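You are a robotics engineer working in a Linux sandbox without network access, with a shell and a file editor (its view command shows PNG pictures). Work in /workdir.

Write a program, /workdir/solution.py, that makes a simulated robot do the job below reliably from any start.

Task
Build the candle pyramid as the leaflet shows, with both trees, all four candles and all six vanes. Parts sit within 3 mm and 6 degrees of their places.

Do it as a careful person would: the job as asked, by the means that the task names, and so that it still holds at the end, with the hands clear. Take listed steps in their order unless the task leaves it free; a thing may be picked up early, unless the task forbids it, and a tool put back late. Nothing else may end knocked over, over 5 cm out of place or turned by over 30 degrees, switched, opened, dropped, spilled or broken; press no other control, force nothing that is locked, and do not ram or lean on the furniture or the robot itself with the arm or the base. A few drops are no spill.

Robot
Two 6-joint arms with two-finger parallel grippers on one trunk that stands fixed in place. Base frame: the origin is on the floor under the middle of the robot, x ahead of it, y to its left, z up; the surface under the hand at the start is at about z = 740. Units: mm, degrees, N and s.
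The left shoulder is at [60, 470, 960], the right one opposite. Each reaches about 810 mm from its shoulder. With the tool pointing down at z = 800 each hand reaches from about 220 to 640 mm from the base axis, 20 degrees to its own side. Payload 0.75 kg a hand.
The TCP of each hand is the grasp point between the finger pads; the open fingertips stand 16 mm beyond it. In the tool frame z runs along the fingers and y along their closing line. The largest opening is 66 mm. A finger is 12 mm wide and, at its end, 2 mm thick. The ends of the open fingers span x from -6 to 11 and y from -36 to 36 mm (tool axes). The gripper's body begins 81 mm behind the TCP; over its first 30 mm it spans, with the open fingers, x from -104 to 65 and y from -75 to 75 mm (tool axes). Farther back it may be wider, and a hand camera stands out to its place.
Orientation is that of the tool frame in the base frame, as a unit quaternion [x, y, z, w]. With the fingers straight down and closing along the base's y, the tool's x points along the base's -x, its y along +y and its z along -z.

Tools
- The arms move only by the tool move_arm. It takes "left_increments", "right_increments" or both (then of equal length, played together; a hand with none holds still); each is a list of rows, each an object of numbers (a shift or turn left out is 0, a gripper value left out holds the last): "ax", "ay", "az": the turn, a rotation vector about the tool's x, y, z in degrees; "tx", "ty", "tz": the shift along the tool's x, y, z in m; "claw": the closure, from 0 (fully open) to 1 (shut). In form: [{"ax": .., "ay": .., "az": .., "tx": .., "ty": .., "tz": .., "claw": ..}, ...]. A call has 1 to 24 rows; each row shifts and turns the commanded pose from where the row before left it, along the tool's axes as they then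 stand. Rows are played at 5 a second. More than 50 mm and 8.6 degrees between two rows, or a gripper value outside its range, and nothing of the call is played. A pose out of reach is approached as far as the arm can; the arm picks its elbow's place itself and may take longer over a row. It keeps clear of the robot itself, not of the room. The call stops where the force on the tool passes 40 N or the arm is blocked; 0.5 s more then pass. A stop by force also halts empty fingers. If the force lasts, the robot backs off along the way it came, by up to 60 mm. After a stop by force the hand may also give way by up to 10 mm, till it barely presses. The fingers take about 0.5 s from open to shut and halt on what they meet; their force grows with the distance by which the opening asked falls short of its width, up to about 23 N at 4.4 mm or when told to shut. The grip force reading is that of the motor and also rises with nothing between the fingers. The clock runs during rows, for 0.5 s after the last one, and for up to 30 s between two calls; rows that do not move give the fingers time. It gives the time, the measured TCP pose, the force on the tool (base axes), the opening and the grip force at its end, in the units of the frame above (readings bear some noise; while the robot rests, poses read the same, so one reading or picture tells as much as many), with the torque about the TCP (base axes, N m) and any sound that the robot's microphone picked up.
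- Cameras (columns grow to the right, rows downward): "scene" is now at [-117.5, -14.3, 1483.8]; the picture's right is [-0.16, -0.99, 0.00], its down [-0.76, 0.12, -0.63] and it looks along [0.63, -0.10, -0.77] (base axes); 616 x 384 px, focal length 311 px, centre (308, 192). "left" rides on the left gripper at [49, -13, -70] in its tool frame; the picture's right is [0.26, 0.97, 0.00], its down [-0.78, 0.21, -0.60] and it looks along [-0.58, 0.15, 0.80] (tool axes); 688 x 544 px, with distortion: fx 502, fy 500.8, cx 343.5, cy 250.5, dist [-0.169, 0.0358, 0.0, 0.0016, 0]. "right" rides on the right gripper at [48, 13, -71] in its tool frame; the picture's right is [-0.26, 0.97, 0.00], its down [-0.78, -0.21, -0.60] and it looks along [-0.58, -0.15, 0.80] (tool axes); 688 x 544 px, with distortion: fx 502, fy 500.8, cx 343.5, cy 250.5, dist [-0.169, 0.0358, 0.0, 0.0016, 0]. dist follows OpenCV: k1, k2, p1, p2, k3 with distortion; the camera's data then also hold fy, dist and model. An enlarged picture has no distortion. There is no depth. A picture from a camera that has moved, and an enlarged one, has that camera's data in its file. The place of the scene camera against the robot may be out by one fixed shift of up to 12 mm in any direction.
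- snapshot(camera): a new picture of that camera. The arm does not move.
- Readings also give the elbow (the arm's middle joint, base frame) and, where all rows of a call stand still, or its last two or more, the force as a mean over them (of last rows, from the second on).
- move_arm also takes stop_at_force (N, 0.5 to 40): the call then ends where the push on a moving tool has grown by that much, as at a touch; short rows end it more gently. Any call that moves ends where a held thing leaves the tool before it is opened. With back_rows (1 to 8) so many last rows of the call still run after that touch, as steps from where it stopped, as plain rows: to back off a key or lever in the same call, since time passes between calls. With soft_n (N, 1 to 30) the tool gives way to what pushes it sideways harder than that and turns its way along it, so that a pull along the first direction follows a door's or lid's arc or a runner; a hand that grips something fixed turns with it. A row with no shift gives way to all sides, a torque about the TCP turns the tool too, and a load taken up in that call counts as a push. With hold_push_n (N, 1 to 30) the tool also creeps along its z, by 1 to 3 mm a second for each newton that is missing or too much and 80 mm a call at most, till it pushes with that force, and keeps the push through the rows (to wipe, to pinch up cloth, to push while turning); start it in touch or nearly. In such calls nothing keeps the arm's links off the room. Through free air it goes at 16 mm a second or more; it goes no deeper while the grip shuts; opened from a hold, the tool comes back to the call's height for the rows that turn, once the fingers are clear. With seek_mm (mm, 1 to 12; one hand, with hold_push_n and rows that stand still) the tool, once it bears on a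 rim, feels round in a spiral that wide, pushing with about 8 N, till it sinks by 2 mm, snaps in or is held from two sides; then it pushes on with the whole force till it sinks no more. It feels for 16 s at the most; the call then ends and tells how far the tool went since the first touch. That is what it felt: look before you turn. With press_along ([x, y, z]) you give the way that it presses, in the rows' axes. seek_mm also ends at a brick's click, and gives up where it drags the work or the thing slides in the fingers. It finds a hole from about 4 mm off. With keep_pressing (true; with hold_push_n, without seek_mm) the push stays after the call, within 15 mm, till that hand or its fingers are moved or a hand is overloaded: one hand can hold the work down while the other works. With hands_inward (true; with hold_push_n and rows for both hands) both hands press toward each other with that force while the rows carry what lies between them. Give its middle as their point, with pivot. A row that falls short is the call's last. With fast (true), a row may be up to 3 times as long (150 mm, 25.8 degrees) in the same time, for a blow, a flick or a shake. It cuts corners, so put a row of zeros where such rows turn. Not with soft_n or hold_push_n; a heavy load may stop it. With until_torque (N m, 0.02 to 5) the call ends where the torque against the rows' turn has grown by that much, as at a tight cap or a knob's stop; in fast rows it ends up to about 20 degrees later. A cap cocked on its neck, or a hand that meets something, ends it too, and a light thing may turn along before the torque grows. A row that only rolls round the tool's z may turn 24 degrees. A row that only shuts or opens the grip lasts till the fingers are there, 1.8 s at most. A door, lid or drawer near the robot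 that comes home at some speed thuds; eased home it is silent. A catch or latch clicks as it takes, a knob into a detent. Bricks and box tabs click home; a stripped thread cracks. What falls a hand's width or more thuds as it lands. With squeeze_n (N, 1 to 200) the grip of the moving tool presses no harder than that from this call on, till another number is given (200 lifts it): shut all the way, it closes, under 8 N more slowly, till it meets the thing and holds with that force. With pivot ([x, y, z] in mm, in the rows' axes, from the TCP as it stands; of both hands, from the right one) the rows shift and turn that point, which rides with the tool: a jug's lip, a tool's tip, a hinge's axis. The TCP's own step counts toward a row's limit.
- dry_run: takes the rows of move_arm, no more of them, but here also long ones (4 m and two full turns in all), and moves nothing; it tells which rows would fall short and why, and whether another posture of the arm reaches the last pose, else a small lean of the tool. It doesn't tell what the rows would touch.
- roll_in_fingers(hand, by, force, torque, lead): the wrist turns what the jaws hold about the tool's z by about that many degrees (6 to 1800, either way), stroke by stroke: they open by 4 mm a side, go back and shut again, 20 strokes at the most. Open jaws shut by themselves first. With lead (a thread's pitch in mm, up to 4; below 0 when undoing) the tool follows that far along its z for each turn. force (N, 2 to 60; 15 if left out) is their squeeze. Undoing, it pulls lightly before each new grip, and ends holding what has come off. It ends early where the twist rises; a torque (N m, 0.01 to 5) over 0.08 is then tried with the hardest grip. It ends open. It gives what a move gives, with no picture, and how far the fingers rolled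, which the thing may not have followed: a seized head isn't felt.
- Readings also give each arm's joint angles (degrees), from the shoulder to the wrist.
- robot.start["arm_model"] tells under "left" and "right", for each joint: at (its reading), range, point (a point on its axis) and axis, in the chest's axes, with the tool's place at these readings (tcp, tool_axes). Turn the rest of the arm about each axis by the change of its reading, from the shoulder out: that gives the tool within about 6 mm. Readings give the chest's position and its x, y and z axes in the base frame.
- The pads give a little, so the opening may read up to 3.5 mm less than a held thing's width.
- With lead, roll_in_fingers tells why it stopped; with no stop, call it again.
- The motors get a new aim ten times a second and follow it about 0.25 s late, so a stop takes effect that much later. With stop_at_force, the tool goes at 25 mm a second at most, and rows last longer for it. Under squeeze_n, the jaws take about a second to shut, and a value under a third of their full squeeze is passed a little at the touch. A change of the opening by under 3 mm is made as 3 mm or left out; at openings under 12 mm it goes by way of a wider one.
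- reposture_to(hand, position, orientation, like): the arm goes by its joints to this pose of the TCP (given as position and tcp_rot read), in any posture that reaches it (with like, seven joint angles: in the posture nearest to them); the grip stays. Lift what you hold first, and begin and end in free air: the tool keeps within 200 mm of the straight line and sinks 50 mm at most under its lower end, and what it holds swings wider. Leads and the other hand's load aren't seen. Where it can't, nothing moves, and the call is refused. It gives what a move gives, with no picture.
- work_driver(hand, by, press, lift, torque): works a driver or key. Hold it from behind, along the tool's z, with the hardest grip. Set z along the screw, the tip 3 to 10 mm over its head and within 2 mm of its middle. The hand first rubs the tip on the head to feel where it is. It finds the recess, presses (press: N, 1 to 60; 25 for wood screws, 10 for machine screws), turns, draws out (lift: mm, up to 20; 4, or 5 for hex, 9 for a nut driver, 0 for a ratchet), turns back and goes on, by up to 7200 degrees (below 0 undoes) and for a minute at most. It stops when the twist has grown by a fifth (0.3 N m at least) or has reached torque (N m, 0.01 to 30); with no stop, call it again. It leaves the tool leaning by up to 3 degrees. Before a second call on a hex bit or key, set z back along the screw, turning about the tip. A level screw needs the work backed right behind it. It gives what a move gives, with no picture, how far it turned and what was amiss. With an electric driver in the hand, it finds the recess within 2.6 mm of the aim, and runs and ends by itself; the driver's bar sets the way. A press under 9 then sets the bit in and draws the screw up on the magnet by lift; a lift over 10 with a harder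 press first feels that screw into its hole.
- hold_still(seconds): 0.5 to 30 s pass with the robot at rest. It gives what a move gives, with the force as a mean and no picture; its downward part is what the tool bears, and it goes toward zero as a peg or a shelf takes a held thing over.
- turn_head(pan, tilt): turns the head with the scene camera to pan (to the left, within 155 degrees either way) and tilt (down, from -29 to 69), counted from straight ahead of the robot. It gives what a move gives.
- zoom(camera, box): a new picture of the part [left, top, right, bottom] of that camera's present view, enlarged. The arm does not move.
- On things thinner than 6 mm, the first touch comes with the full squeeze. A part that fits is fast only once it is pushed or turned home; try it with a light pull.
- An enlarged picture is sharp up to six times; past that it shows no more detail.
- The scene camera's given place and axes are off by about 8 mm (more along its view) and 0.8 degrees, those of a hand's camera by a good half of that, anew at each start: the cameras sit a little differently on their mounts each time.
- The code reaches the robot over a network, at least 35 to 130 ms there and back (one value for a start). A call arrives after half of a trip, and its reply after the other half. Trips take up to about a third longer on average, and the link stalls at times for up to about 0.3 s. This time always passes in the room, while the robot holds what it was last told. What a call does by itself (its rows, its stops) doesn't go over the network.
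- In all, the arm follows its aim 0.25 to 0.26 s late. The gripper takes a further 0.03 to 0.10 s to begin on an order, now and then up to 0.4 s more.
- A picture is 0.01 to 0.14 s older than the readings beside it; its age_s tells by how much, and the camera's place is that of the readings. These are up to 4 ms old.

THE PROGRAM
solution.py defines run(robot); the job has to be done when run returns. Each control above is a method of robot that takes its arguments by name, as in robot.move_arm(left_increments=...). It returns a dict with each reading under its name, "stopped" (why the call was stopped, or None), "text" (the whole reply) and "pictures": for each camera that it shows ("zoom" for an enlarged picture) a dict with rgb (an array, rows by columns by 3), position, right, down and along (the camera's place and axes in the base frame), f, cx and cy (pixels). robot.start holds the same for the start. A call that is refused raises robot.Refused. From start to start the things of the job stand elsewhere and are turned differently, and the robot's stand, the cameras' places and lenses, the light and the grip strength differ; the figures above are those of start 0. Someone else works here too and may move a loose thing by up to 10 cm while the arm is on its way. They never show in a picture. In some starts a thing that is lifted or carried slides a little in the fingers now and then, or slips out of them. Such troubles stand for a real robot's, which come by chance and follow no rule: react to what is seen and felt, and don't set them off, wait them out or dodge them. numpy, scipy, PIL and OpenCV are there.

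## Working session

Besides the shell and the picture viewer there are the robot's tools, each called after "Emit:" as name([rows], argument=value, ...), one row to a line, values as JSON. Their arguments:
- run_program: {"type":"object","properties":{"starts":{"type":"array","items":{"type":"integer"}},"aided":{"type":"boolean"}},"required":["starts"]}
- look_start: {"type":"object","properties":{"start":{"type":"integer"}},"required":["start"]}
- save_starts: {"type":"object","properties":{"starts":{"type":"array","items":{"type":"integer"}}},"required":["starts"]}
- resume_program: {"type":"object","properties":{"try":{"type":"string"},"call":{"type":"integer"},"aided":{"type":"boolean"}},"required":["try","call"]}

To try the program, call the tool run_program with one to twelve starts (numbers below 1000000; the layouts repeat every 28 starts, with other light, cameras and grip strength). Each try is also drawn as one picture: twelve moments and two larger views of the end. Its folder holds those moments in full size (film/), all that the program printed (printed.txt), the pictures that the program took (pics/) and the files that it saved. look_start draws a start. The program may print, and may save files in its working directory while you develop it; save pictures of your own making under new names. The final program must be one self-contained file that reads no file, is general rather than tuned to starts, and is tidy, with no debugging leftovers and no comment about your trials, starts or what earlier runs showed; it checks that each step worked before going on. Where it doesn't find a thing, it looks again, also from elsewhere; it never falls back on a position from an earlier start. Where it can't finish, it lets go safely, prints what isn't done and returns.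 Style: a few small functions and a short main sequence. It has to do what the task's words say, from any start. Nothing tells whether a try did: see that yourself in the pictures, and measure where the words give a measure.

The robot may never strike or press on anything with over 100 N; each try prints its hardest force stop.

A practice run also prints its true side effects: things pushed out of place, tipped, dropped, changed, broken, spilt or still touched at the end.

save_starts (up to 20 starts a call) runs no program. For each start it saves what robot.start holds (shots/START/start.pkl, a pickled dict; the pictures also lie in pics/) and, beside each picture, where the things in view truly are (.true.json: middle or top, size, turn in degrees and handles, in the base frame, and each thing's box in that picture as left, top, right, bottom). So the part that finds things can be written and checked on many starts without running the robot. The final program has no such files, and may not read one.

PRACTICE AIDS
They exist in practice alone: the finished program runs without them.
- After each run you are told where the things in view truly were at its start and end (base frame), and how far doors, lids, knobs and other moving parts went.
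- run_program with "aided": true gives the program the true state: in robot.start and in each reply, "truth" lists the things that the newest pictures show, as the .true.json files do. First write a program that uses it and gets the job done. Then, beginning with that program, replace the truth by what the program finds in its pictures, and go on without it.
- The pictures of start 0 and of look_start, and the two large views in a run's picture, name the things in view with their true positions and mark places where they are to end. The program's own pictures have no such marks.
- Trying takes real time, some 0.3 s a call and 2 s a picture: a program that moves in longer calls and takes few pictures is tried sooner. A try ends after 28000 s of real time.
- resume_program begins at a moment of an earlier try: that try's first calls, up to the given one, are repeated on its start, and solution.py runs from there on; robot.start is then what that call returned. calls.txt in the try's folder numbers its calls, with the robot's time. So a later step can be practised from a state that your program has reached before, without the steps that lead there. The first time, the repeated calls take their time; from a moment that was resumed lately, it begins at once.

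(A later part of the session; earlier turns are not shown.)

```bash
cd /workdir; cat build.sh; cat dev/b.sh; ls runs | tail -20; wc -l src/*
```

```text
#!/bin/bash
# build.sh MODS [tail.py] : dev build; "build.sh final" : the deliverable
cd /workdir
if [ "$1" = final ]; then cat src/*.py | grep -v "#D$" > solution.py; else cat src/[$1]_*.py dev/rec.py $2 > solution.py; echo "run=recorded(run)" >> solution.py; fi
python -c "import ast;ast.parse(open('solution.py').read())" && wc -l solution.py
#!/bin/bash
# b.sh RUNGLOB : only the notable lines
for d in /workdir/runs/$1*; do echo "== $(basename $d)"; awk '/ try /{t=$1" "$3"@"$5} /Setback|Not fin|hook|fixture|gone|Error|built/{print t": "$0} /attempt [1-9]/{print t": "$0} /pick .* cost (inf|[1-9][0-9]\.)/{print t": "$0} /in hand share 0.[0-5]/{print t": "$0} /standoff share 0.[0-5]/{print t": "$0} /release share 0.[0-6]/{print t": "$0} /inspect .* share 0.[0-5]/{print t": "$0}' $d/out.txt | sed -e 's/  */ /g' -e 's/\[ /[/g' | cut -c1-130 | head -${2:-25}; done
036_start106
036_start107
036_start108
036_start110
037_start100
037_start101
037_start103
037_start104
037_start109
037_start111
037_start112
037_start113
037_start115
037_start124
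037_start127
037_start135
038_start124
039_start127
040_start135
041_start103
   104 src/a_base.py
   217 src/b_shape.py
   101 src/c_parts.py
   365 src/d_vision.py
    54 src/e_kin.py
   257 src/f_arm.py
   122 src/g_route.py
   221 src/h_world.py
    99 src/i_find.py
   329 src/j_plan.py
   271 src/k_look.py
   232 src/l_hands.py
   202 src/m_main.py
  2574 total
```

```bash
cd /workdir; dev/b.sh 040; dev/b.sh 041; dev/b.sh 038 | tail -30
```

```text
== 040_start135
vane 1@1208: pick vane cost inf left at [6. 0. 10.] lean 66 width 11.8 open 0 skew 0
vane 1@1208: hook left at [758. 310. 773.] lean 40 pull [-54. 10. 0.]
vane 3@1251: pick vane cost 13.0 left at [19. -6. 9.] lean 37 width 16.659184682589355 open 33 skew 0
== 041_start103
vane 1@1097: pick vane cost inf left at [6. 0. 10.] lean 132 width 11.8 open 0 skew 0
vane 1@1097: hook left at [610. 127. 755.] lean 28 pull [-47. 29. 0.]
vane 2@1114: pick vane cost inf left at [6. 0. 10.] lean 116 width 11.8 open 0 skew 0
vane 2@1114: hook left at [586. 186. 762.] lean 28 pull [-55. 1. 0.]
== 038_start124
vane 1@780: in hand share 0.51 moved [-0.1 -0.8 -4. -0.6 1.4 0.4] opening 10.9
vane 1@916: fixture tray [26, 122, 122, 122] moved [-3.9 3.6 0.4 0. 0.1 -0.4]
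vane 2@1046: inspect vane share 0.25 hits 65 off [-0.4 0.5 1.5 -1.2 -3.3 2.5]
vane 2@1046: inspect vane share 0.43 hits 134 off [-0.5 0.5 0.2 2.8 0.3 -1.7]
```

```bash
cd /workdir; tail -15 runs/038_start124/out.txt | cut -c1-200; tail -12 runs/041_start103/out.txt | cut -c1-200; cat src/m_main.py
```

```text
   inspect post share 0.91 hits 250 off [ 0.1 -0.  -0.1 -0.4 -0.2 -0. ]
   inspect shaft share 0.92 hits 80 off [-0.6  0.2  0.8  0.2  0.6  0.1]
   inspect turntable share 0.87 hits 406 off [-0.1 -0.1  0.7 -0.1 -0.4  2.4]
   inspect hub share 0.86 hits 227 off [ -0.   -0.1  -0.4  -1.2   0.3 -44.4]
   inspect beam share 0.97 hits 264 off [ 0.4  0.1  0.  -0.3 -0.1 -0.1]
   inspect tree share 0.92 hits 228 off [-0.6 -0.   0.3 -0.4  0.1 -0.5]
   inspect tree share 0.95 hits 265 off [ 1.2  0.3  0.2 -0.2  0.  -0.4]
   inspect vane share 0.87 hits 270 off [ 0.   0.3 -0.1 -0.9 -1.8 -0.2]
   inspect vane share 0.87 hits 155 off [-0.1 -0.1 -0.2 -0.9  3.1  2.1]
   inspect vane share 0.25 hits 65 off [-0.4  0.5  1.5 -1.2 -3.3  2.5]
   inspect vane share 0.92 hits 252 off [ 0.1 -0.2 -0.1 -2.1  0.5 -0.4]
   inspect vane share 0.43 hits 134 off [-0.5  0.5  0.2  2.8  0.3 -1.7]
   inspect vane share 0.96 hits 226 off [ 0.3  0.2 -0.2  2.3 -0.4 -0.7]
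doubtful 1
STATE last call 1147
   inspect beam share 0.94 hits 237 off [ 0.7  0.2 -0.4  0.1  0.1  0.1]
   inspect tree share 0.98 hits 242 off [ 1.2  0.2  0.2  0.1  0.  -1.1]
   inspect tree share 0.97 hits 300 off [-0.7  0.   0.1 -0.2  0.   1.1]
   inspect hub share 0.84 hits 211 off [-0.3 -0.7 -0.5  0.7 -0.5  2.1]
   inspect vane share 0.69 hits 221 off [ 0.1 -0.2 -0.1 -0.3 -2.2  1.3]
   inspect vane share 0.86 hits 176 off [-0.2 -0.1 -0.2  0.1  2.3  0.9]
   inspect vane share 0.94 hits 210 off [ 0.2 -0.3 -0.2 -2.   1.2 -0.6]
   inspect vane share 0.80 hits 255 off [-0.1  0.1  0.2 -1.6 -1.6 -0.2]
   inspect vane share 0.68 hits 190 off [ 0.2  0.1  0.1  2.5 -0.2  0.2]
   inspect vane share 0.77 hits 167 off [ 0.1  0.  -0.2  1.4  2.   2.1]
doubtful 0
STATE last call 1410


# ---------------------------------------------------------------- the job

def free_seats(world, name):
    carrier, places, _ = STEPS[name]
    seats = [Frame(place, world.one(carrier)) for place in places]
    if name == "hub":
        seats[0].local = seats[0].local @ turn("z", heading(world.one("base").pose[:, 0]) - heading(seats[0].pose[:, 0]))
    taken = [part.seat.local[:3, 3] for part in world.all(name) if part.seat is not None]
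    return [seat for seat in seats if all(np.linalg.norm(seat.local[:3, 3] - other) > 5 for other in taken)]


def review(world, name):
    """Makes sure of the loose parts of a kind, searching for one if none is known; notes those that sit in a seat."""
    if not make_sure(world, name):
        take_stock(world)
        if not make_sure(world, name):
            hunt(world, name)
    for part in world.loose(name):
        for seat in free_seats(world, name):
            if np.linalg.norm(part.centre - carry(seat.pose, part.middle)) < 18 and sits(part, seat):
                break


def next_pick(world, name):
    """The plan for picking up a part of a kind, first of all one that lies where the pyramid grows."""
    loose, seats = world.loose(name), free_seats(world, name)
    in_the_way = [part for part in loose if any(np.linalg.norm(part.position - seat.position) < 25 for seat in seats)]
    close_by = [part for part in loose if np.linalg.norm(part.centre - world.one("base").centre) < 240]
    for parts in filter(None, (in_the_way, close_by, loose)):
        plan = pick_plan(world, parts, seats)
        if plan[0] < 9 or (plan[0] < np.inf and parts is in_the_way):
            break
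    return plan


def better_spin(world, limit):
    """A way to turn a free slot toward an arm, if the next vane then costs less than a limit: the arm and its poses."""
    hub, plans = world.one("hub"), [(limit,)]
    home, slots = hub.pose, np.array([heading(seat.pose[:, 0]) for seat in free_seats(world, "vane")])
    for arm in world.arms:
        angle = min(wrapped(heading(arm.true.shoulder[:3, 3] - hub.position) - 25 * SIDES[arm.side] - slots), key=abs)
        effort, *sweep = sweep_plan(world, angle)
        if effort < np.inf and abs(angle) > 10:
            hub.pose = home @ turn("z", angle)
            plans.append((next_pick(world, "vane")[0] + effort / 2 + 1, *sweep))
            hub.pose = home
            print(f"  spin option {angle:.0f} for {arm.side}: effort {effort:.1f} by {sweep[0].side}, cost {plans[-1][0]:.1f} against {limit:.1f}")  #D
    return cheapest(plans)[1:]


def fetch(world, name):
    """Picks up a part of a kind, or first spins the rotor or slides the part where that is needed."""
    cost, part, *plan = next_pick(world, name)
    sweep = better_spin(world, cost) if name == "vane" and cost > 5 else ()
    print(f"  pick {name} cost {cost:.1f} {plan[0].side} at {plan[2][:3, 3].round()} lean {angle_between((part.pose @ plan[1])[:3, 2], -UP):.0f} width {plan[3]} open {plan[4]:.0f} skew {angle_between(plan[1][:3, 1], plan[2][:3, 1]):.0f}") if not sweep else 0  #D
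    hook = hook_plan(world, part)[1:] if cost > 17 + 4 * part.slides and not sweep else ()
    if sweep:
        spin_rotor(world, *sweep)
    elif hook:
        slide(world, part, *hook)
    elif cost < np.inf:
        pick(world, part, *plan)
    else:
        raise Trouble(f"no hand can take the {name} where it lies")


def deliver(world, arm):
    """Gets the held part into a free seat, passing it between the hands where its grip does not suit."""
    name = arm.load.name
    seats = free_seats(world, name)
    for passes in (1, 0, None):
        direct = place_plan(world, arm, seats)
        if direct[0] < PASSING or passes is None:
            break
        cost, *plan = pass_plan(world, arm, next(itertools.islice(onward_costs(world, arm.load, seats), passes, None)), direct[0])
        print(f"  pass cost {cost:.1f} direct {direct[0]:.1f}", plan and (plan[1][:3, 3].round(), arm.true.tool(plan[0])[:3, 3].round()))  #D
        if cost == np.inf:
            break
        hand_over(world, arm, *plan)
        arm = arm.other
    print(f"  place cost {direct[0]:.1f} {arm.side} open {direct[3]:.0f}")  #D
    if direct[0] == np.inf:
        raise Trouble(f"the {name} cannot be set in as it is held")
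    place(world, arm, *direct[1:])


def advance(world, name):
    """Takes the next step toward seating one more part of a kind."""
    if not world.holders():
        if out_of_reach(world):
            tow_base(world)
        review(world, name)
        if world.loose(name):
            fetch(world, name)
    for arm in world.holders():
        deliver(world, arm)


def recover(world):
    """Gets the hands clear after a setback, makes sure of what they hold or lays it down, and looks the table over."""
    for arm in world.arms:
        if arm.has_lost_load():
            world.forget(arm.load)
            arm.load = None
        world.back_off(arm)
    for arm in world.holders():
        world.park(arm.other)
        arm.load.setbacks += 1
        if arm.load.setbacks > 2:
            set_aside(world, arm)
        else:
            world.park(arm)
            watch(world, arm, arm.load.centre)
            check_grip(world, arm, close_views(world, arm, arm.load.centre)[0])
    take_stock(world)


def complete(world, name):
    """Fills all seats for a kind of part, as long as there is progress."""
    tries, shaken = 0, False
    while free_seats(world, name):
        missing, tries = len(free_seats(world, name)), tries + 1
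        print(name, "try", tries, "call", callno(world), "cpu", round(_tm.process_time()))  #D
        if tries > 14:
            raise Trouble(f"a {name} could not be set in")
        try:
            if shaken:
                recover(world)
            shaken = False
            advance(world, name)
        except SETBACKS as trouble:
            print("Setback:", trouble)
            _tb.print_exc(file=_sys.stdout) if not isinstance(trouble, Trouble) else 0  #D
            shaken = True
        if len(free_seats(world, name)) < missing:
            tries = 0
            dump_state(world, name + str(COUNTS[name] - missing + 1))  #D


def prepare(world):
    """Finds the fixtures and calibrates the arms and cameras against them."""
    for _ in range(3):
        world.things = []
        try:
            survey = world.survey()
            find_fixtures(world, survey)
            share = calibrate(world, survey)
            print("calibrated", share)  #D
            if share > 0.6:
                return
        except SETBACKS as trouble:
            print("Setback:", trouble)
    raise Trouble("the base and the boards could not be made out")


def look_again(world, part):
    """Takes a second, close look at a seated part that is in doubt."""
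    try:
        confirm(world, turn_to(world, part.centre, 220, left_out=part) or world.arms[0], part, part.seat)
    except SETBACKS as trouble:
        print("Setback:", trouble)


def build(world):
    for _ in range(3):
        for name in STEPS:
            if free_seats(world, name):
                take_stock(world)
                complete(world, name)
        for part in inspect(world):
            look_again(world, part)
        if not world.loose(*STEPS):
            return
    raise Trouble("some parts do not stay in their places")


def withdraw(world):
    """Lays down what is still held and takes the hands out of the way."""
    for arm in world.arms:
        try:
            world.back_off(arm)
            if arm.load is not None and not arm.has_lost_load():
                set_aside(world, arm)
            world.park(arm)
        except SETBACKS as trouble:
            print("Setback:", trouble)


def run(robot):
    world = World(robot)
    try:
        prepare(world)
        dump_state(world, "calibrated")  #D
        build(world)
        print("The pyramid is built.")
    except SETBACKS as trouble:
        seated = [part.name for part in world.things if part.seat is not None]
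        print(f"Not finished: {trouble}. Still to be set in:",
              ", ".join(f"{count - seated.count(name)} x {name}" for name, count in COUNTS.items() if seated.count(name) < count))
    withdraw(world)
```

```bash
cd /workdir; ./build.sh a-m; cp -r src /tmp/src_042; df -h /workdir | tail -1; du -sh runs
```

```text
2633 solution.py
/dev/vda        252G   26G   56G  32% /
24G	runs
```

Emit:
run_program(starts=[140,158,163,159,155,152,141,142,143,144,145,146])

```text
start 140: the program ran to its end; ended at 2081 s after 1146 calls; force stops 0; side effects: none; picture: runs/042_start140/film.png
truly, at the start (base frame, mm): pyramid base middle [495.0, -122.0, 760.0], turned -89.0 degrees; slim candle middle [375.0, -328.0, 783.0], turned -93.0 degrees; slim candle middle [371.0, -394.0, 783.0], turned -93.0 degrees; slim candle middle [368.0, -460.0, 783.0], turned -93.0 degrees; slim candle middle [364.0, -526.0, 783.0], turned -93.0 degrees; turntable middle [520.0, -340.0, 771.0], turned 6.0 degrees; little fir tree middle [303.0, -178.0, 772.0], turned 135.0 degrees; little fir tree middle [293.0, -443.0, 772.0], turned -58.0 degrees; turned post middle [538.0, -462.0, 806.0], turned -93.0 degrees; turned post middle [536.0, -510.0, 806.0], turned -93.0 degrees; cross beam middle [669.0, -483.0, 759.0], turned 57.0 degrees; centre shaft middle [533.0, -558.0, 810.0], turned -93.0 degrees; fan hub middle [443.0, -556.0, 773.0], turned 35.0 degrees; fan vane middle [429.0, 410.0, 752.0], turned 110.0 degrees; fan vane middle [340.0, 248.0, 753.0], turned 1.0 degrees; fan vane middle [403.0, 95.0, 756.0], turned -151.0 degrees
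truly, at the end (base frame, mm): pyramid base middle [496.0, -121.0, 760.0], turned -89.0 degrees; slim candle middle [424.0, -51.0, 796.0], turned 107.0 degrees; slim candle middle [426.0, -193.0, 796.0], turned -178.0 degrees; slim candle middle [568.0, -191.0, 796.0], turned 106.0 degrees; turntable middle [495.0, -121.0, 784.0], turned 89.0 degrees; little fir tree middle [462.0, -120.0, 800.0], turned 137.0 degrees; little fir tree middle [530.0, -122.0, 800.0], turned -178.0 degrees; turned post middle [497.0, -196.0, 816.0], turned 92.0 degrees; turned post middle [495.0, -46.0, 816.0], turned 33.0 degrees; cross beam middle [496.0, -121.0, 864.0], turned 91.0 degrees; centre shaft middle [496.0, -121.0, 848.0], turned -47.0 degrees; fan hub middle [497.0, -122.0, 914.0], turned 156.0 degrees; fan vane middle [491.0, -55.0, 912.0], turned 94.0 degrees; fan vane middle [503.0, -189.0, 910.0], turned -85.0 degrees; fan vane middle [441.0, -160.0, 911.0], turned -146.0 degrees; fan vane middle [551.0, -81.0, 911.0], turned 38.0 degrees
The pyramid is built.
calls 1147 cpu 525 MB 309

start 158: the program ran to its end; ended at 2500 s after 1458 calls; force stops 0; side effects: none; picture: runs/042_start158/film.png
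truly, at the start (base frame, mm): pyramid base middle [518.0, -100.0, 760.0], turned -90.0 degrees; slim candle middle [424.0, -312.0, 783.0], turned -83.0 degrees; slim candle middle [432.0, -377.0, 783.0], turned -83.0 degrees; slim candle middle [440.0, -443.0, 783.0], turned -83.0 degrees; slim candle middle [448.0, -508.0, 783.0], turned -83.0 degrees; turntable middle [592.0, -324.0, 771.0], turned -83.0 degrees; little fir tree middle [466.0, -337.0, 780.0], turned -65.0 degrees; little fir tree middle [347.0, -264.0, 772.0], turned 44.0 degrees; turned post middle [608.0, -415.0, 806.0], turned -83.0 degrees; turned post middle [614.0, -463.0, 806.0], turned -83.0 degrees; cross beam middle [765.0, -438.0, 751.0], turned 74.0 degrees; centre shaft middle [619.0, -511.0, 810.0], turned -83.0 degrees; fan hub middle [544.0, -498.0, 773.0], turned 167.0 degrees; fan vane middle [496.0, 333.0, 768.0], turned -8.0 degrees; fan vane middle [484.0, 249.0, 768.0], turned -8.0 degrees; fan vane middle [453.0, 152.0, 757.0], turned 100.0 degrees
truly, at the end (base frame, mm): pyramid base middle [519.0, -100.0, 760.0], turned -90.0 degrees; slim candle middle [448.0, -29.0, 796.0], turned -45.0 degrees; slim candle middle [448.0, -170.0, 796.0], turned -15.0 degrees; slim candle middle [590.0, -170.0, 796.0], turned 45.0 degrees; slim candle middle [590.0, -29.0, 796.0], turned -75.0 degrees; turntable middle [519.0, -100.0, 784.0], turned -107.0 degrees; little fir tree middle [552.0, -110.0, 800.0], turned 109.0 degrees; little fir tree middle [487.0, -90.0, 800.0], turned 42.0 degrees; turned post middle [519.0, -175.0, 816.0], turned 121.0 degrees; turned post middle [519.0, -25.0, 816.0], turned -121.0 degrees; cross beam middle [519.0, -100.0, 864.0], turned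 90.0 degrees; centre shaft middle [519.0, -100.0, 848.0], turned -60.0 degrees; fan hub middle [520.0, -101.0, 914.0], turned -22.0 degrees; fan vane middle [531.0, -167.0, 911.0], turned -80.0 degrees; fan vane middle [457.0, -75.0, 912.0], turned 158.0 degrees; fan vane middle [582.0, -126.0, 910.0], turned -23.0 degrees
Setback: the fingers did not close on the vane as expected
Setback: the vane cannot be set in as it is held
Setback: the vane cannot be set in as it is held
Setback: the vane cannot be set in as it is held
The pyramid is built.
calls 1459 cpu 577 MB 473

start 163: the program ran to its end; ended at 2650 s after 1456 calls; force stops 0; side effects: none; picture: runs/042_start163/film.png
truly, at the start (base frame, mm): pyramid base middle [570.0, -57.0, 760.0], turned 85.0 degrees; slim candle middle [446.0, -282.0, 783.0], turned -96.0 degrees; slim candle middle [439.0, -347.0, 783.0], turned -96.0 degrees; slim candle middle [433.0, -413.0, 783.0], turned -96.0 degrees; slim candle middle [426.0, -479.0, 783.0], turned -96.0 degrees; turntable middle [597.0, -282.0, 771.0], turned 3.0 degrees; little fir tree middle [532.0, -444.0, 780.0], turned 161.0 degrees; little fir tree middle [774.0, -249.0, 772.0], turned -54.0 degrees; turned post middle [603.0, -423.0, 806.0], turned -96.0 degrees; turned post middle [598.0, -471.0, 806.0], turned -96.0 degrees; cross beam middle [730.0, -506.0, 746.0], turned -96.0 degrees; fan hub middle [452.0, -546.0, 770.0], turned 100.0 degrees; fan vane middle [613.0, 468.0, 752.0], turned -131.0 degrees; fan vane middle [392.0, 227.0, 752.0], turned -99.0 degrees; fan vane middle [526.0, 195.0, 760.0], turned -127.0 degrees; fan vane middle [525.0, 449.0, 755.0], turned 83.0 degrees
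truly, at the end (base frame, mm): pyramid base middle [538.0, -67.0, 760.0], turned 82.0 degrees; slim candle middle [459.0, -127.0, 796.0], turned -160.0 degrees; slim candle middle [599.0, -146.0, 796.0], turned -111.0 degrees; slim candle middle [478.0, 13.0, 796.0], turned 21.0 degrees; slim candle middle [618.0, -6.0, 796.0], turned -117.0 degrees; turntable middle [538.0, -67.0, 784.0], turned 83.0 degrees; little fir tree middle [505.0, -63.0, 800.0], turned -160.0 degrees; little fir tree middle [572.0, -71.0, 800.0], turned 10.0 degrees; turned post middle [528.0, -141.0, 816.0], turned -171.0 degrees; turned post middle [548.0, 7.0, 816.0], turned -6.0 degrees; cross beam middle [538.0, -67.0, 864.0], turned -98.0 degrees; centre shaft middle [538.0, -67.0, 848.0], turned -112.0 degrees; fan hub middle [538.0, -66.0, 914.0], turned 164.0 degrees; fan vane middle [554.0, -132.0, 912.0], turned -76.0 degrees; fan vane middle [524.0, 0.0, 910.0], turned 101.0 degrees; fan vane middle [490.0, -114.0, 911.0], turned -135.0 degrees
Setback: the fingers did not close on the beam as expected
Setback: the vane is no longer where it was
The pyramid is built.
calls 1457 cpu 607 MB 444

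start 159: the program ran to its end; ended at 2654 s after 1383 calls; force stops 0; side effects: none; picture: runs/042_start159/film.png
truly, at the start (base frame, mm): pyramid base middle [519.0, -8.0, 760.0], turned 2.0 degrees; slim candle middle [360.0, -189.0, 783.0], turned -92.0 degrees; slim candle middle [358.0, -255.0, 783.0], turned -92.0 degrees; slim candle middle [357.0, -321.0, 783.0], turned -92.0 degrees; slim candle middle [355.0, -387.0, 783.0], turned -92.0 degrees; turntable middle [524.0, -225.0, 771.0], turned -92.0 degrees; little fir tree middle [301.0, -337.0, 772.0], turned 122.0 degrees; little fir tree middle [403.0, -484.0, 772.0], turned 152.0 degrees; turned post middle [527.0, -318.0, 806.0], turned -92.0 degrees; turned post middle [525.0, -366.0, 806.0], turned -92.0 degrees; cross beam middle [673.0, -304.0, 757.0], turned -55.0 degrees; centre shaft middle [524.0, -414.0, 810.0], turned -92.0 degrees; fan hub middle [586.0, -435.0, 773.0], turned 174.0 degrees; fan vane middle [294.0, 484.0, 758.0], turned 47.0 degrees; fan vane middle [590.0, 495.0, 752.0], turned -10.0 degrees; fan vane middle [382.0, 277.0, 760.0], turned 169.0 degrees
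truly, at the end (base frame, mm): pyramid base middle [520.0, -7.0, 760.0], turned 2.0 degrees; slim candle middle [452.0, -80.0, 796.0], turned -14.0 degrees; slim candle middle [593.0, -75.0, 796.0], turned -58.0 degrees; slim candle middle [447.0, 61.0, 796.0], turned -28.0 degrees; slim candle middle [588.0, 66.0, 796.0], turned 77.0 degrees; turntable middle [520.0, -7.0, 784.0], turned 1.0 degrees; little fir tree middle [519.0, 27.0, 800.0], turned -69.0 degrees; little fir tree middle [521.0, -41.0, 800.0], turned 110.0 degrees; turned post middle [445.0, -10.0, 816.0], turned 2.0 degrees; turned post middle [595.0, -5.0, 816.0], turned 17.0 degrees; cross beam middle [521.0, -8.0, 864.0], turned -178.0 degrees; centre shaft middle [521.0, -7.0, 848.0], turned 121.0 degrees; fan hub middle [522.0, -8.0, 914.0], turned 68.0 degrees; fan vane middle [455.0, -18.0, 913.0], turned -171.0 degrees; fan vane middle [565.0, -60.0, 910.0], turned -50.0 degrees; fan vane middle [588.0, 2.0, 909.0], turned 9.0 degrees
The pyramid is built.
calls 1384 cpu 735 MB 307

start 155: the program ran to its end; ended at 2062 s after 1166 calls; force stops 0; side effects: none; picture: runs/042_start155/film.png
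truly, at the start (base frame, mm): pyramid base middle [428.0, 80.0, 760.0], turned 175.0 degrees; slim candle middle [298.0, -155.0, 783.0], turned -90.0 degrees; slim candle middle [298.0, -221.0, 783.0], turned -90.0 degrees; slim candle middle [298.0, -287.0, 783.0], turned -90.0 degrees; slim candle middle [298.0, -353.0, 783.0], turned -90.0 degrees; turntable middle [540.0, -149.0, 771.0], turned -84.0 degrees; little fir tree middle [392.0, -440.0, 772.0], turned 86.0 degrees; little fir tree middle [279.0, -92.0, 772.0], turned 24.0 degrees; turned post middle [468.0, -280.0, 806.0], turned -90.0 degrees; turned post middle [468.0, -328.0, 806.0], turned -90.0 degrees; cross beam middle [604.0, -276.0, 753.0], turned 5.0 degrees; centre shaft middle [468.0, -376.0, 810.0], turned -90.0 degrees; fan hub middle [421.0, -131.0, 773.0], turned 171.0 degrees; fan vane middle [293.0, 567.0, 752.0], turned -85.0 degrees; fan vane middle [381.0, 398.0, 760.0], turned 167.0 degrees; fan vane middle [469.0, 583.0, 752.0], turned 26.0 degrees
truly, at the end (base frame, mm): pyramid base middle [429.0, 80.0, 760.0], turned 175.0 degrees; slim candle middle [352.0, 16.0, 796.0], turned -35.0 degrees; slim candle middle [493.0, 4.0, 796.0], turned -36.0 degrees; slim candle middle [364.0, 157.0, 796.0], turned 39.0 degrees; slim candle middle [506.0, 145.0, 796.0], turned -140.0 degrees; turntable middle [429.0, 80.0, 784.0], turned 0.0 degrees; little fir tree middle [429.0, 114.0, 800.0], turned 87.0 degrees; little fir tree middle [429.0, 46.0, 800.0], turned -39.0 degrees; turned post middle [354.0, 87.0, 816.0], turned -4.0 degrees; turned post middle [504.0, 74.0, 816.0], turned -95.0 degrees; cross beam middle [429.0, 80.0, 864.0], turned -5.0 degrees; centre shaft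 middle [429.0, 80.0, 848.0], turned 79.0 degrees; fan hub middle [429.0, 80.0, 914.0], turned 169.0 degrees; fan vane middle [495.0, 66.0, 911.0], turned -12.0 degrees; fan vane middle [450.0, 16.0, 911.0], turned -72.0 degrees; fan vane middle [362.0, 94.0, 911.0], turned 168.0 degrees
Setback: the beam is no longer where it was
The pyramid is built.
calls 1167 cpu 547 MB 308

start 152: the program ran to its end; ended at 2932 s after 1497 calls; force stops 0; side effects: none; picture: runs/042_start152/film.png
truly, at the start (base frame, mm): pyramid base middle [493.0, -51.0, 760.0], turned -173.0 degrees; slim candle middle [348.0, -255.0, 783.0], turned -90.0 degrees; slim candle middle [348.0, -321.0, 783.0], turned -90.0 degrees; slim candle middle [348.0, -387.0, 783.0], turned -90.0 degrees; slim candle middle [348.0, -453.0, 783.0], turned -90.0 degrees; turntable middle [513.0, -287.0, 771.0], turned -90.0 degrees; little fir tree middle [685.0, -255.0, 772.0], turned 128.0 degrees; little fir tree middle [440.0, -475.0, 780.0], turned -93.0 degrees; turned post middle [518.0, -380.0, 806.0], turned -90.0 degrees; turned post middle [518.0, -428.0, 806.0], turned -90.0 degrees; cross beam middle [671.0, -431.0, 752.0], turned -163.0 degrees; centre shaft middle [518.0, -476.0, 810.0], turned -90.0 degrees; fan hub middle [333.0, -573.0, 765.0], turned 129.0 degrees; fan vane middle [399.0, 354.0, 753.0], turned 60.0 degrees; fan vane middle [510.0, 436.0, 752.0], turned 77.0 degrees; fan vane middle [398.0, 161.0, 768.0], turned 1.0 degrees
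truly, at the end (base frame, mm): pyramid base middle [493.0, -51.0, 760.0], turned -173.0 degrees; slim candle middle [572.0, -113.0, 796.0], turned -4.0 degrees; slim candle middle [432.0, -130.0, 796.0], turned 111.0 degrees; slim candle middle [415.0, 10.0, 796.0], turned 38.0 degrees; slim candle middle [555.0, 28.0, 796.0], turned -164.0 degrees; turntable middle [494.0, -51.0, 784.0], turned 8.0 degrees; little fir tree middle [489.0, -18.0, 800.0], turned -125.0 degrees; little fir tree middle [499.0, -85.0, 800.0], turned 18.0 degrees; turned post middle [419.0, -61.0, 816.0], turned 9.0 degrees; turned post middle [568.0, -42.0, 816.0], turned -36.0 degrees; cross beam middle [494.0, -51.0, 864.0], turned -173.0 degrees; centre shaft middle [494.0, -51.0, 848.0], turned 116.0 degrees; fan hub middle [494.0, -51.0, 914.0], turned -111.0 degrees; fan vane middle [454.0, 3.0, 912.0], turned 126.0 degrees; fan vane middle [537.0, -104.0, 910.0], turned -51.0 degrees; fan vane middle [561.0, -39.0, 910.0], turned 11.0 degrees
Setback: the left arm was stopped: stopped in row 9 (left hand): the held thing left the tool; the commanded p
Setback: no vane is in sight
Setback: the right arm was stopped: stopped in row 11 (left hand): the held thing left the tool; the commanded
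The pyramid is built.
calls 1498 cpu 841 MB 308

start 141: the program ran to its end; ended at 2298 s after 1223 calls; force stops 0; side effects: none; picture: runs/042_start141/film.png
truly, at the start (base frame, mm): pyramid base middle [518.0, -45.0, 760.0], turned 91.0 degrees; slim candle middle [348.0, -255.0, 783.0], turned -90.0 degrees; slim candle middle [348.0, -321.0, 783.0], turned -90.0 degrees; slim candle middle [348.0, -387.0, 783.0], turned -90.0 degrees; slim candle middle [348.0, -453.0, 783.0], turned -90.0 degrees; turntable middle [517.0, -267.0, 771.0], turned -177.0 degrees; little fir tree middle [557.0, -489.0, 780.0], turned -28.0 degrees; little fir tree middle [418.0, -566.0, 772.0], turned -9.0 degrees; turned post middle [518.0, -380.0, 806.0], turned -90.0 degrees; turned post middle [518.0, -428.0, 806.0], turned -90.0 degrees; cross beam middle [704.0, -378.0, 746.0], turned -108.0 degrees; centre shaft middle [518.0, -476.0, 810.0], turned -90.0 degrees; fan hub middle [445.0, -452.0, 773.0], turned -5.0 degrees; fan vane middle [339.0, 392.0, 755.0], turned -103.0 degrees; fan vane middle [414.0, 321.0, 768.0], turned -3.0 degrees; fan vane middle [470.0, 161.0, 756.0], turned 74.0 degrees
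truly, at the end (base frame, mm): pyramid base middle [518.0, -46.0, 760.0], turned 91.0 degrees; slim candle middle [447.0, 24.0, 796.0], turned 15.0 degrees; slim candle middle [449.0, -117.0, 796.0], turned 91.0 degrees; slim candle middle [590.0, -116.0, 796.0], turned 31.0 degrees; slim candle middle [588.0, 26.0, 796.0], turned -120.0 degrees; turntable middle [519.0, -46.0, 784.0], turned -88.0 degrees; little fir tree middle [553.0, -45.0, 800.0], turned -130.0 degrees; little fir tree middle [485.0, -47.0, 800.0], turned 83.0 degrees; turned post middle [520.0, -121.0, 816.0], turned 91.0 degrees; turned post middle [518.0, 29.0, 816.0], turned -13.0 degrees; cross beam middle [519.0, -46.0, 864.0], turned -89.0 degrees; centre shaft middle [519.0, -46.0, 848.0], turned 77.0 degrees; fan hub middle [519.0, -47.0, 914.0], turned -79.0 degrees; fan vane middle [505.0, 19.0, 913.0], turned 103.0 degrees; fan vane middle [467.0, -90.0, 910.0], turned -141.0 degrees; fan vane middle [533.0, -113.0, 909.0], turned -78.0 degrees
   surprise 9.8 travel 116
calls 1224 cpu 644 MB 331

start 142: the program ran to its end; ended at 2260 s after 1269 calls; force stops 0; side effects: none; picture: runs/042_start142/film.png
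truly, at the start (base frame, mm): pyramid base middle [479.0, -38.0, 760.0], turned 2.0 degrees; slim candle middle [277.0, -232.0, 783.0], turned -92.0 degrees; slim candle middle [275.0, -298.0, 783.0], turned -92.0 degrees; slim candle middle [273.0, -364.0, 783.0], turned -92.0 degrees; slim candle middle [270.0, -430.0, 783.0], turned -92.0 degrees; turntable middle [272.0, -26.0, 763.0], turned 93.0 degrees; little fir tree middle [395.0, -373.0, 780.0], turned 49.0 degrees; little fir tree middle [457.0, -220.0, 780.0], turned 58.0 degrees; turned post middle [443.0, -363.0, 806.0], turned -92.0 degrees; turned post middle [441.0, -411.0, 806.0], turned -92.0 degrees; cross beam middle [379.0, -520.0, 752.0], turned -104.0 degrees; centre shaft middle [439.0, -459.0, 810.0], turned -92.0 degrees; fan hub middle [509.0, -499.0, 771.0], turned -59.0 degrees; fan vane middle [570.0, 208.0, 753.0], turned -131.0 degrees; fan vane middle [225.0, 183.0, 751.0], turned 123.0 degrees; fan vane middle [411.0, 144.0, 754.0], turned -11.0 degrees
truly, at the end (base frame, mm): pyramid base middle [479.0, -38.0, 760.0], turned 3.0 degrees; slim candle middle [553.0, -106.0, 796.0], turned -163.0 degrees; slim candle middle [412.0, -112.0, 796.0], turned 92.0 degrees; slim candle middle [405.0, 29.0, 796.0], turned 47.0 degrees; slim candle middle [546.0, 36.0, 796.0], turned 32.0 degrees; turntable middle [479.0, -38.0, 784.0], turned 3.0 degrees; little fir tree middle [477.0, -4.0, 800.0], turned -179.0 degrees; little fir tree middle [481.0, -72.0, 800.0], turned -180.0 degrees; turned post middle [404.0, -42.0, 816.0], turned 4.0 degrees; turned post middle [554.0, -35.0, 816.0], turned -87.0 degrees; cross beam middle [480.0, -38.0, 864.0], turned -177.0 degrees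; centre shaft middle [480.0, -38.0, 848.0], turned 57.0 degrees; fan hub middle [480.0, -37.0, 914.0], turned -147.0 degrees; fan vane middle [420.0, -6.0, 911.0], turned 153.0 degrees; fan vane middle [537.0, -1.0, 910.0], turned 32.0 degrees; fan vane middle [425.0, -76.0, 912.0], turned -145.0 degrees
The pyramid is built.
calls 1270 cpu 541 MB 307

start 143: the program ran to its end; ended at 2314 s after 1207 calls; force stops 0; side effects: none; picture: runs/042_start143/film.png
truly, at the start (base frame, mm): pyramid base middle [400.0, -38.0, 760.0], turned -88.0 degrees; slim candle middle [339.0, -236.0, 783.0], turned -90.0 degrees; slim candle middle [339.0, -302.0, 783.0], turned -90.0 degrees; slim candle middle [340.0, -368.0, 783.0], turned -90.0 degrees; slim candle middle [340.0, -434.0, 783.0], turned -90.0 degrees; turntable middle [504.0, -267.0, 771.0], turned -90.0 degrees; little fir tree middle [263.0, -390.0, 772.0], turned 31.0 degrees; little fir tree middle [609.0, -546.0, 752.0], turned 176.0 degrees; turned post middle [510.0, -360.0, 806.0], turned -90.0 degrees; turned post middle [510.0, -408.0, 806.0], turned -90.0 degrees; cross beam middle [600.0, -261.0, 761.0], turned 95.0 degrees; centre shaft middle [510.0, -456.0, 810.0], turned -90.0 degrees; fan hub middle [393.0, -446.0, 773.0], turned -9.0 degrees; fan vane middle [364.0, 478.0, 752.0], turned -157.0 degrees; fan vane middle [298.0, 275.0, 765.0], turned 173.0 degrees; fan vane middle [616.0, 93.0, 752.0], turned 77.0 degrees
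truly, at the end (base frame, mm): pyramid base middle [401.0, -37.0, 760.0], turned -88.0 degrees; slim candle middle [328.0, 30.0, 796.0], turned 137.0 degrees; slim candle middle [334.0, -111.0, 796.0], turned -176.0 degrees; slim candle middle [475.0, -105.0, 796.0], turned 93.0 degrees; slim candle middle [469.0, 36.0, 796.0], turned -103.0 degrees; turntable middle [402.0, -38.0, 784.0], turned -85.0 degrees; little fir tree middle [368.0, -40.0, 800.0], turned 11.0 degrees; little fir tree middle [436.0, -35.0, 800.0], turned 58.0 degrees; turned post middle [405.0, -113.0, 816.0], turned 94.0 degrees; turned post middle [398.0, 37.0, 816.0], turned 35.0 degrees; cross beam middle [402.0, -38.0, 864.0], turned 92.0 degrees; centre shaft middle [402.0, -38.0, 848.0], turned -40.0 degrees; fan hub middle [402.0, -38.0, 914.0], turned 163.0 degrees; fan vane middle [467.0, -58.0, 911.0], turned -17.0 degrees; fan vane middle [453.0, 7.0, 912.0], turned 41.0 degrees; fan vane middle [338.0, -19.0, 911.0], turned 163.0 degrees
Setback: the vane does not seem to sit in its place
The pyramid is built.
calls 1208 cpu 668 MB 419

start 144: the program ran to its end; ended at 1968 s after 1065 calls; force stops 0; side effects: none; picture: runs/042_start144/film.png
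truly, at the start (base frame, mm): pyramid base middle [426.0, -53.0, 760.0], turned -91.0 degrees; slim candle middle [298.0, -255.0, 783.0], turned -90.0 degrees; slim candle middle [298.0, -321.0, 783.0], turned -90.0 degrees; slim candle middle [298.0, -387.0, 783.0], turned -90.0 degrees; slim candle middle [298.0, -453.0, 783.0], turned -90.0 degrees; turntable middle [463.0, -287.0, 771.0], turned -90.0 degrees; little fir tree middle [349.0, -329.0, 780.0], turned -86.0 degrees; little fir tree middle [413.0, -397.0, 780.0], turned -25.0 degrees; turned post middle [468.0, -380.0, 806.0], turned -90.0 degrees; turned post middle [468.0, -428.0, 806.0], turned -90.0 degrees; cross beam middle [593.0, -484.0, 755.0], turned -53.0 degrees; centre shaft middle [468.0, -476.0, 810.0], turned -90.0 degrees; fan hub middle [458.0, -575.0, 765.0], turned 32.0 degrees; fan vane middle [293.0, 372.0, 763.0], turned -123.0 degrees; fan vane middle [341.0, 262.0, 768.0], turned -1.0 degrees; fan vane middle [303.0, 164.0, 761.0], turned 27.0 degrees
truly, at the end (base frame, mm): pyramid base middle [427.0, -52.0, 760.0], turned -92.0 degrees; slim candle middle [358.0, 20.0, 796.0], turned 104.0 degrees; slim candle middle [354.0, -121.0, 796.0], turned 149.0 degrees; slim candle middle [496.0, -125.0, 796.0], turned 149.0 degrees; slim candle middle [499.0, 16.0, 796.0], turned -151.0 degrees; turntable middle [426.0, -53.0, 784.0], turned -95.0 degrees; little fir tree middle [393.0, -50.0, 800.0], turned -41.0 degrees; little fir tree middle [460.0, -56.0, 800.0], turned 4.0 degrees; turned post middle [429.0, 23.0, 816.0], turned 90.0 degrees; turned post middle [425.0, -127.0, 816.0], turned 132.0 degrees; cross beam middle [427.0, -52.0, 864.0], turned 88.0 degrees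; centre shaft middle [427.0, -52.0, 848.0], turned 101.0 degrees; fan hub middle [427.0, -51.0, 914.0], turned -95.0 degrees; fan vane middle [431.0, 16.0, 909.0], turned 87.0 degrees; fan vane middle [481.0, -91.0, 912.0], turned -37.0 degrees; fan vane middle [373.0, -10.0, 910.0], turned 143.0 degrees
The pyramid is built.
calls 1066 cpu 525 MB 312

start 145: the program ran to its end; ended at 2090 s after 1222 calls; force stops 0; side effects: none; picture: runs/042_start145/film.png
truly, at the start (base frame, mm): pyramid base middle [517.0, -58.0, 760.0], turned 8.0 degrees; slim candle middle [348.0, -255.0, 783.0], turned -90.0 degrees; slim candle middle [348.0, -321.0, 783.0], turned -90.0 degrees; slim candle middle [348.0, -387.0, 783.0], turned -90.0 degrees; slim candle middle [348.0, -453.0, 783.0], turned -90.0 degrees; turntable middle [462.0, -557.0, 763.0], turned -89.0 degrees; little fir tree middle [693.0, -387.0, 772.0], turned 33.0 degrees; little fir tree middle [493.0, -290.0, 780.0], turned 117.0 degrees; turned post middle [518.0, -380.0, 806.0], turned -90.0 degrees; turned post middle [518.0, -428.0, 806.0], turned -90.0 degrees; cross beam middle [568.0, -431.0, 754.0], turned -87.0 degrees; centre shaft middle [518.0, -476.0, 810.0], turned -90.0 degrees; fan hub middle [425.0, -452.0, 773.0], turned 4.0 degrees; fan vane middle [385.0, 308.0, 765.0], turned 146.0 degrees; fan vane middle [412.0, 216.0, 755.0], turned -1.0 degrees; fan vane middle [412.0, 153.0, 768.0], turned 4.0 degrees
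truly, at the end (base frame, mm): pyramid base middle [518.0, -57.0, 760.0], turned 8.0 degrees; slim candle middle [458.0, -137.0, 796.0], turned 53.0 degrees; slim candle middle [438.0, 3.0, 796.0], turned -37.0 degrees; slim candle middle [598.0, -117.0, 796.0], turned 25.0 degrees; slim candle middle [578.0, 23.0, 796.0], turned -156.0 degrees; turntable middle [518.0, -57.0, 784.0], turned -167.0 degrees; little fir tree middle [511.0, -24.0, 800.0], turned 119.0 degrees; little fir tree middle [526.0, -90.0, 800.0], turned -162.0 degrees; turned post middle [592.0, -46.0, 816.0], turned -35.0 degrees; turned post middle [444.0, -68.0, 816.0], turned 9.0 degrees; cross beam middle [518.0, -57.0, 864.0], turned 8.0 degrees; centre shaft middle [518.0, -58.0, 848.0], turned 120.0 degrees; fan hub middle [519.0, -59.0, 914.0], turned 83.0 degrees; fan vane middle [572.0, -101.0, 909.0], turned -39.0 degrees; fan vane middle [465.0, -18.0, 913.0], turned 143.0 degrees; fan vane middle [457.0, -86.0, 912.0], turned -155.0 degrees
Setback: the vane is no longer where it was
The pyramid is built.
calls 1223 cpu 521 MB 308

start 146: the program ran to its end; ended at 2066 s after 1182 calls; force stops 0; side effects: none; picture: runs/042_start146/film.png
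truly, at the start (base frame, mm): pyramid base middle [432.0, -137.0, 760.0], turned 87.0 degrees; slim candle middle [240.0, -376.0, 783.0], turned -89.0 degrees; slim candle middle [241.0, -442.0, 783.0], turned -89.0 degrees; slim candle middle [242.0, -508.0, 783.0], turned -89.0 degrees; slim candle middle [243.0, -574.0, 783.0], turned -89.0 degrees; turntable middle [402.0, -389.0, 771.0], turned -14.0 degrees; little fir tree middle [611.0, -414.0, 772.0], turned 152.0 degrees; little fir tree middle [228.0, -94.0, 772.0], turned 167.0 degrees; turned post middle [412.0, -498.0, 806.0], turned -89.0 degrees; turned post middle [412.0, -546.0, 806.0], turned -89.0 degrees; cross beam middle [365.0, -631.0, 750.0], turned 0.0 degrees; centre shaft middle [413.0, -594.0, 810.0], turned -89.0 degrees; fan hub middle [627.0, -540.0, 765.0], turned -39.0 degrees; fan vane middle [242.0, 215.0, 752.0], turned 137.0 degrees; fan vane middle [351.0, 392.0, 752.0], turned 146.0 degrees; fan vane middle [262.0, 93.0, 765.0], turned 164.0 degrees
truly, at the end (base frame, mm): pyramid base middle [432.0, -136.0, 760.0], turned 87.0 degrees; slim candle middle [358.0, -203.0, 796.0], turned 161.0 degrees; slim candle middle [507.0, -70.0, 796.0], turned -168.0 degrees; slim candle middle [366.0, -62.0, 796.0], turned 72.0 degrees; slim candle middle [499.0, -211.0, 796.0], turned -95.0 degrees; turntable middle [432.0, -136.0, 784.0], turned -93.0 degrees; little fir tree middle [466.0, -138.0, 800.0], turned 21.0 degrees; little fir tree middle [399.0, -134.0, 800.0], turned 15.0 degrees; turned post middle [437.0, -61.0, 816.0], turned 88.0 degrees; turned post middle [428.0, -211.0, 816.0], turned 87.0 degrees; cross beam middle [433.0, -136.0, 864.0], turned -93.0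 degrees; centre shaft middle [432.0, -136.0, 848.0], turned 140.0 degrees; fan hub middle [433.0, -135.0, 914.0], turned 32.0 degrees; fan vane middle [432.0, -67.0, 909.0], turned 91.0 degrees; fan vane middle [434.0, -202.0, 913.0], turned -90.0 degrees; fan vane middle [493.0, -166.0, 911.0], turned -27.0 degrees
Setback: the beam is no longer where it was
Setback: the vane is no longer where it was
The pyramid is built.
calls 1183 cpu 502 MB 307
```

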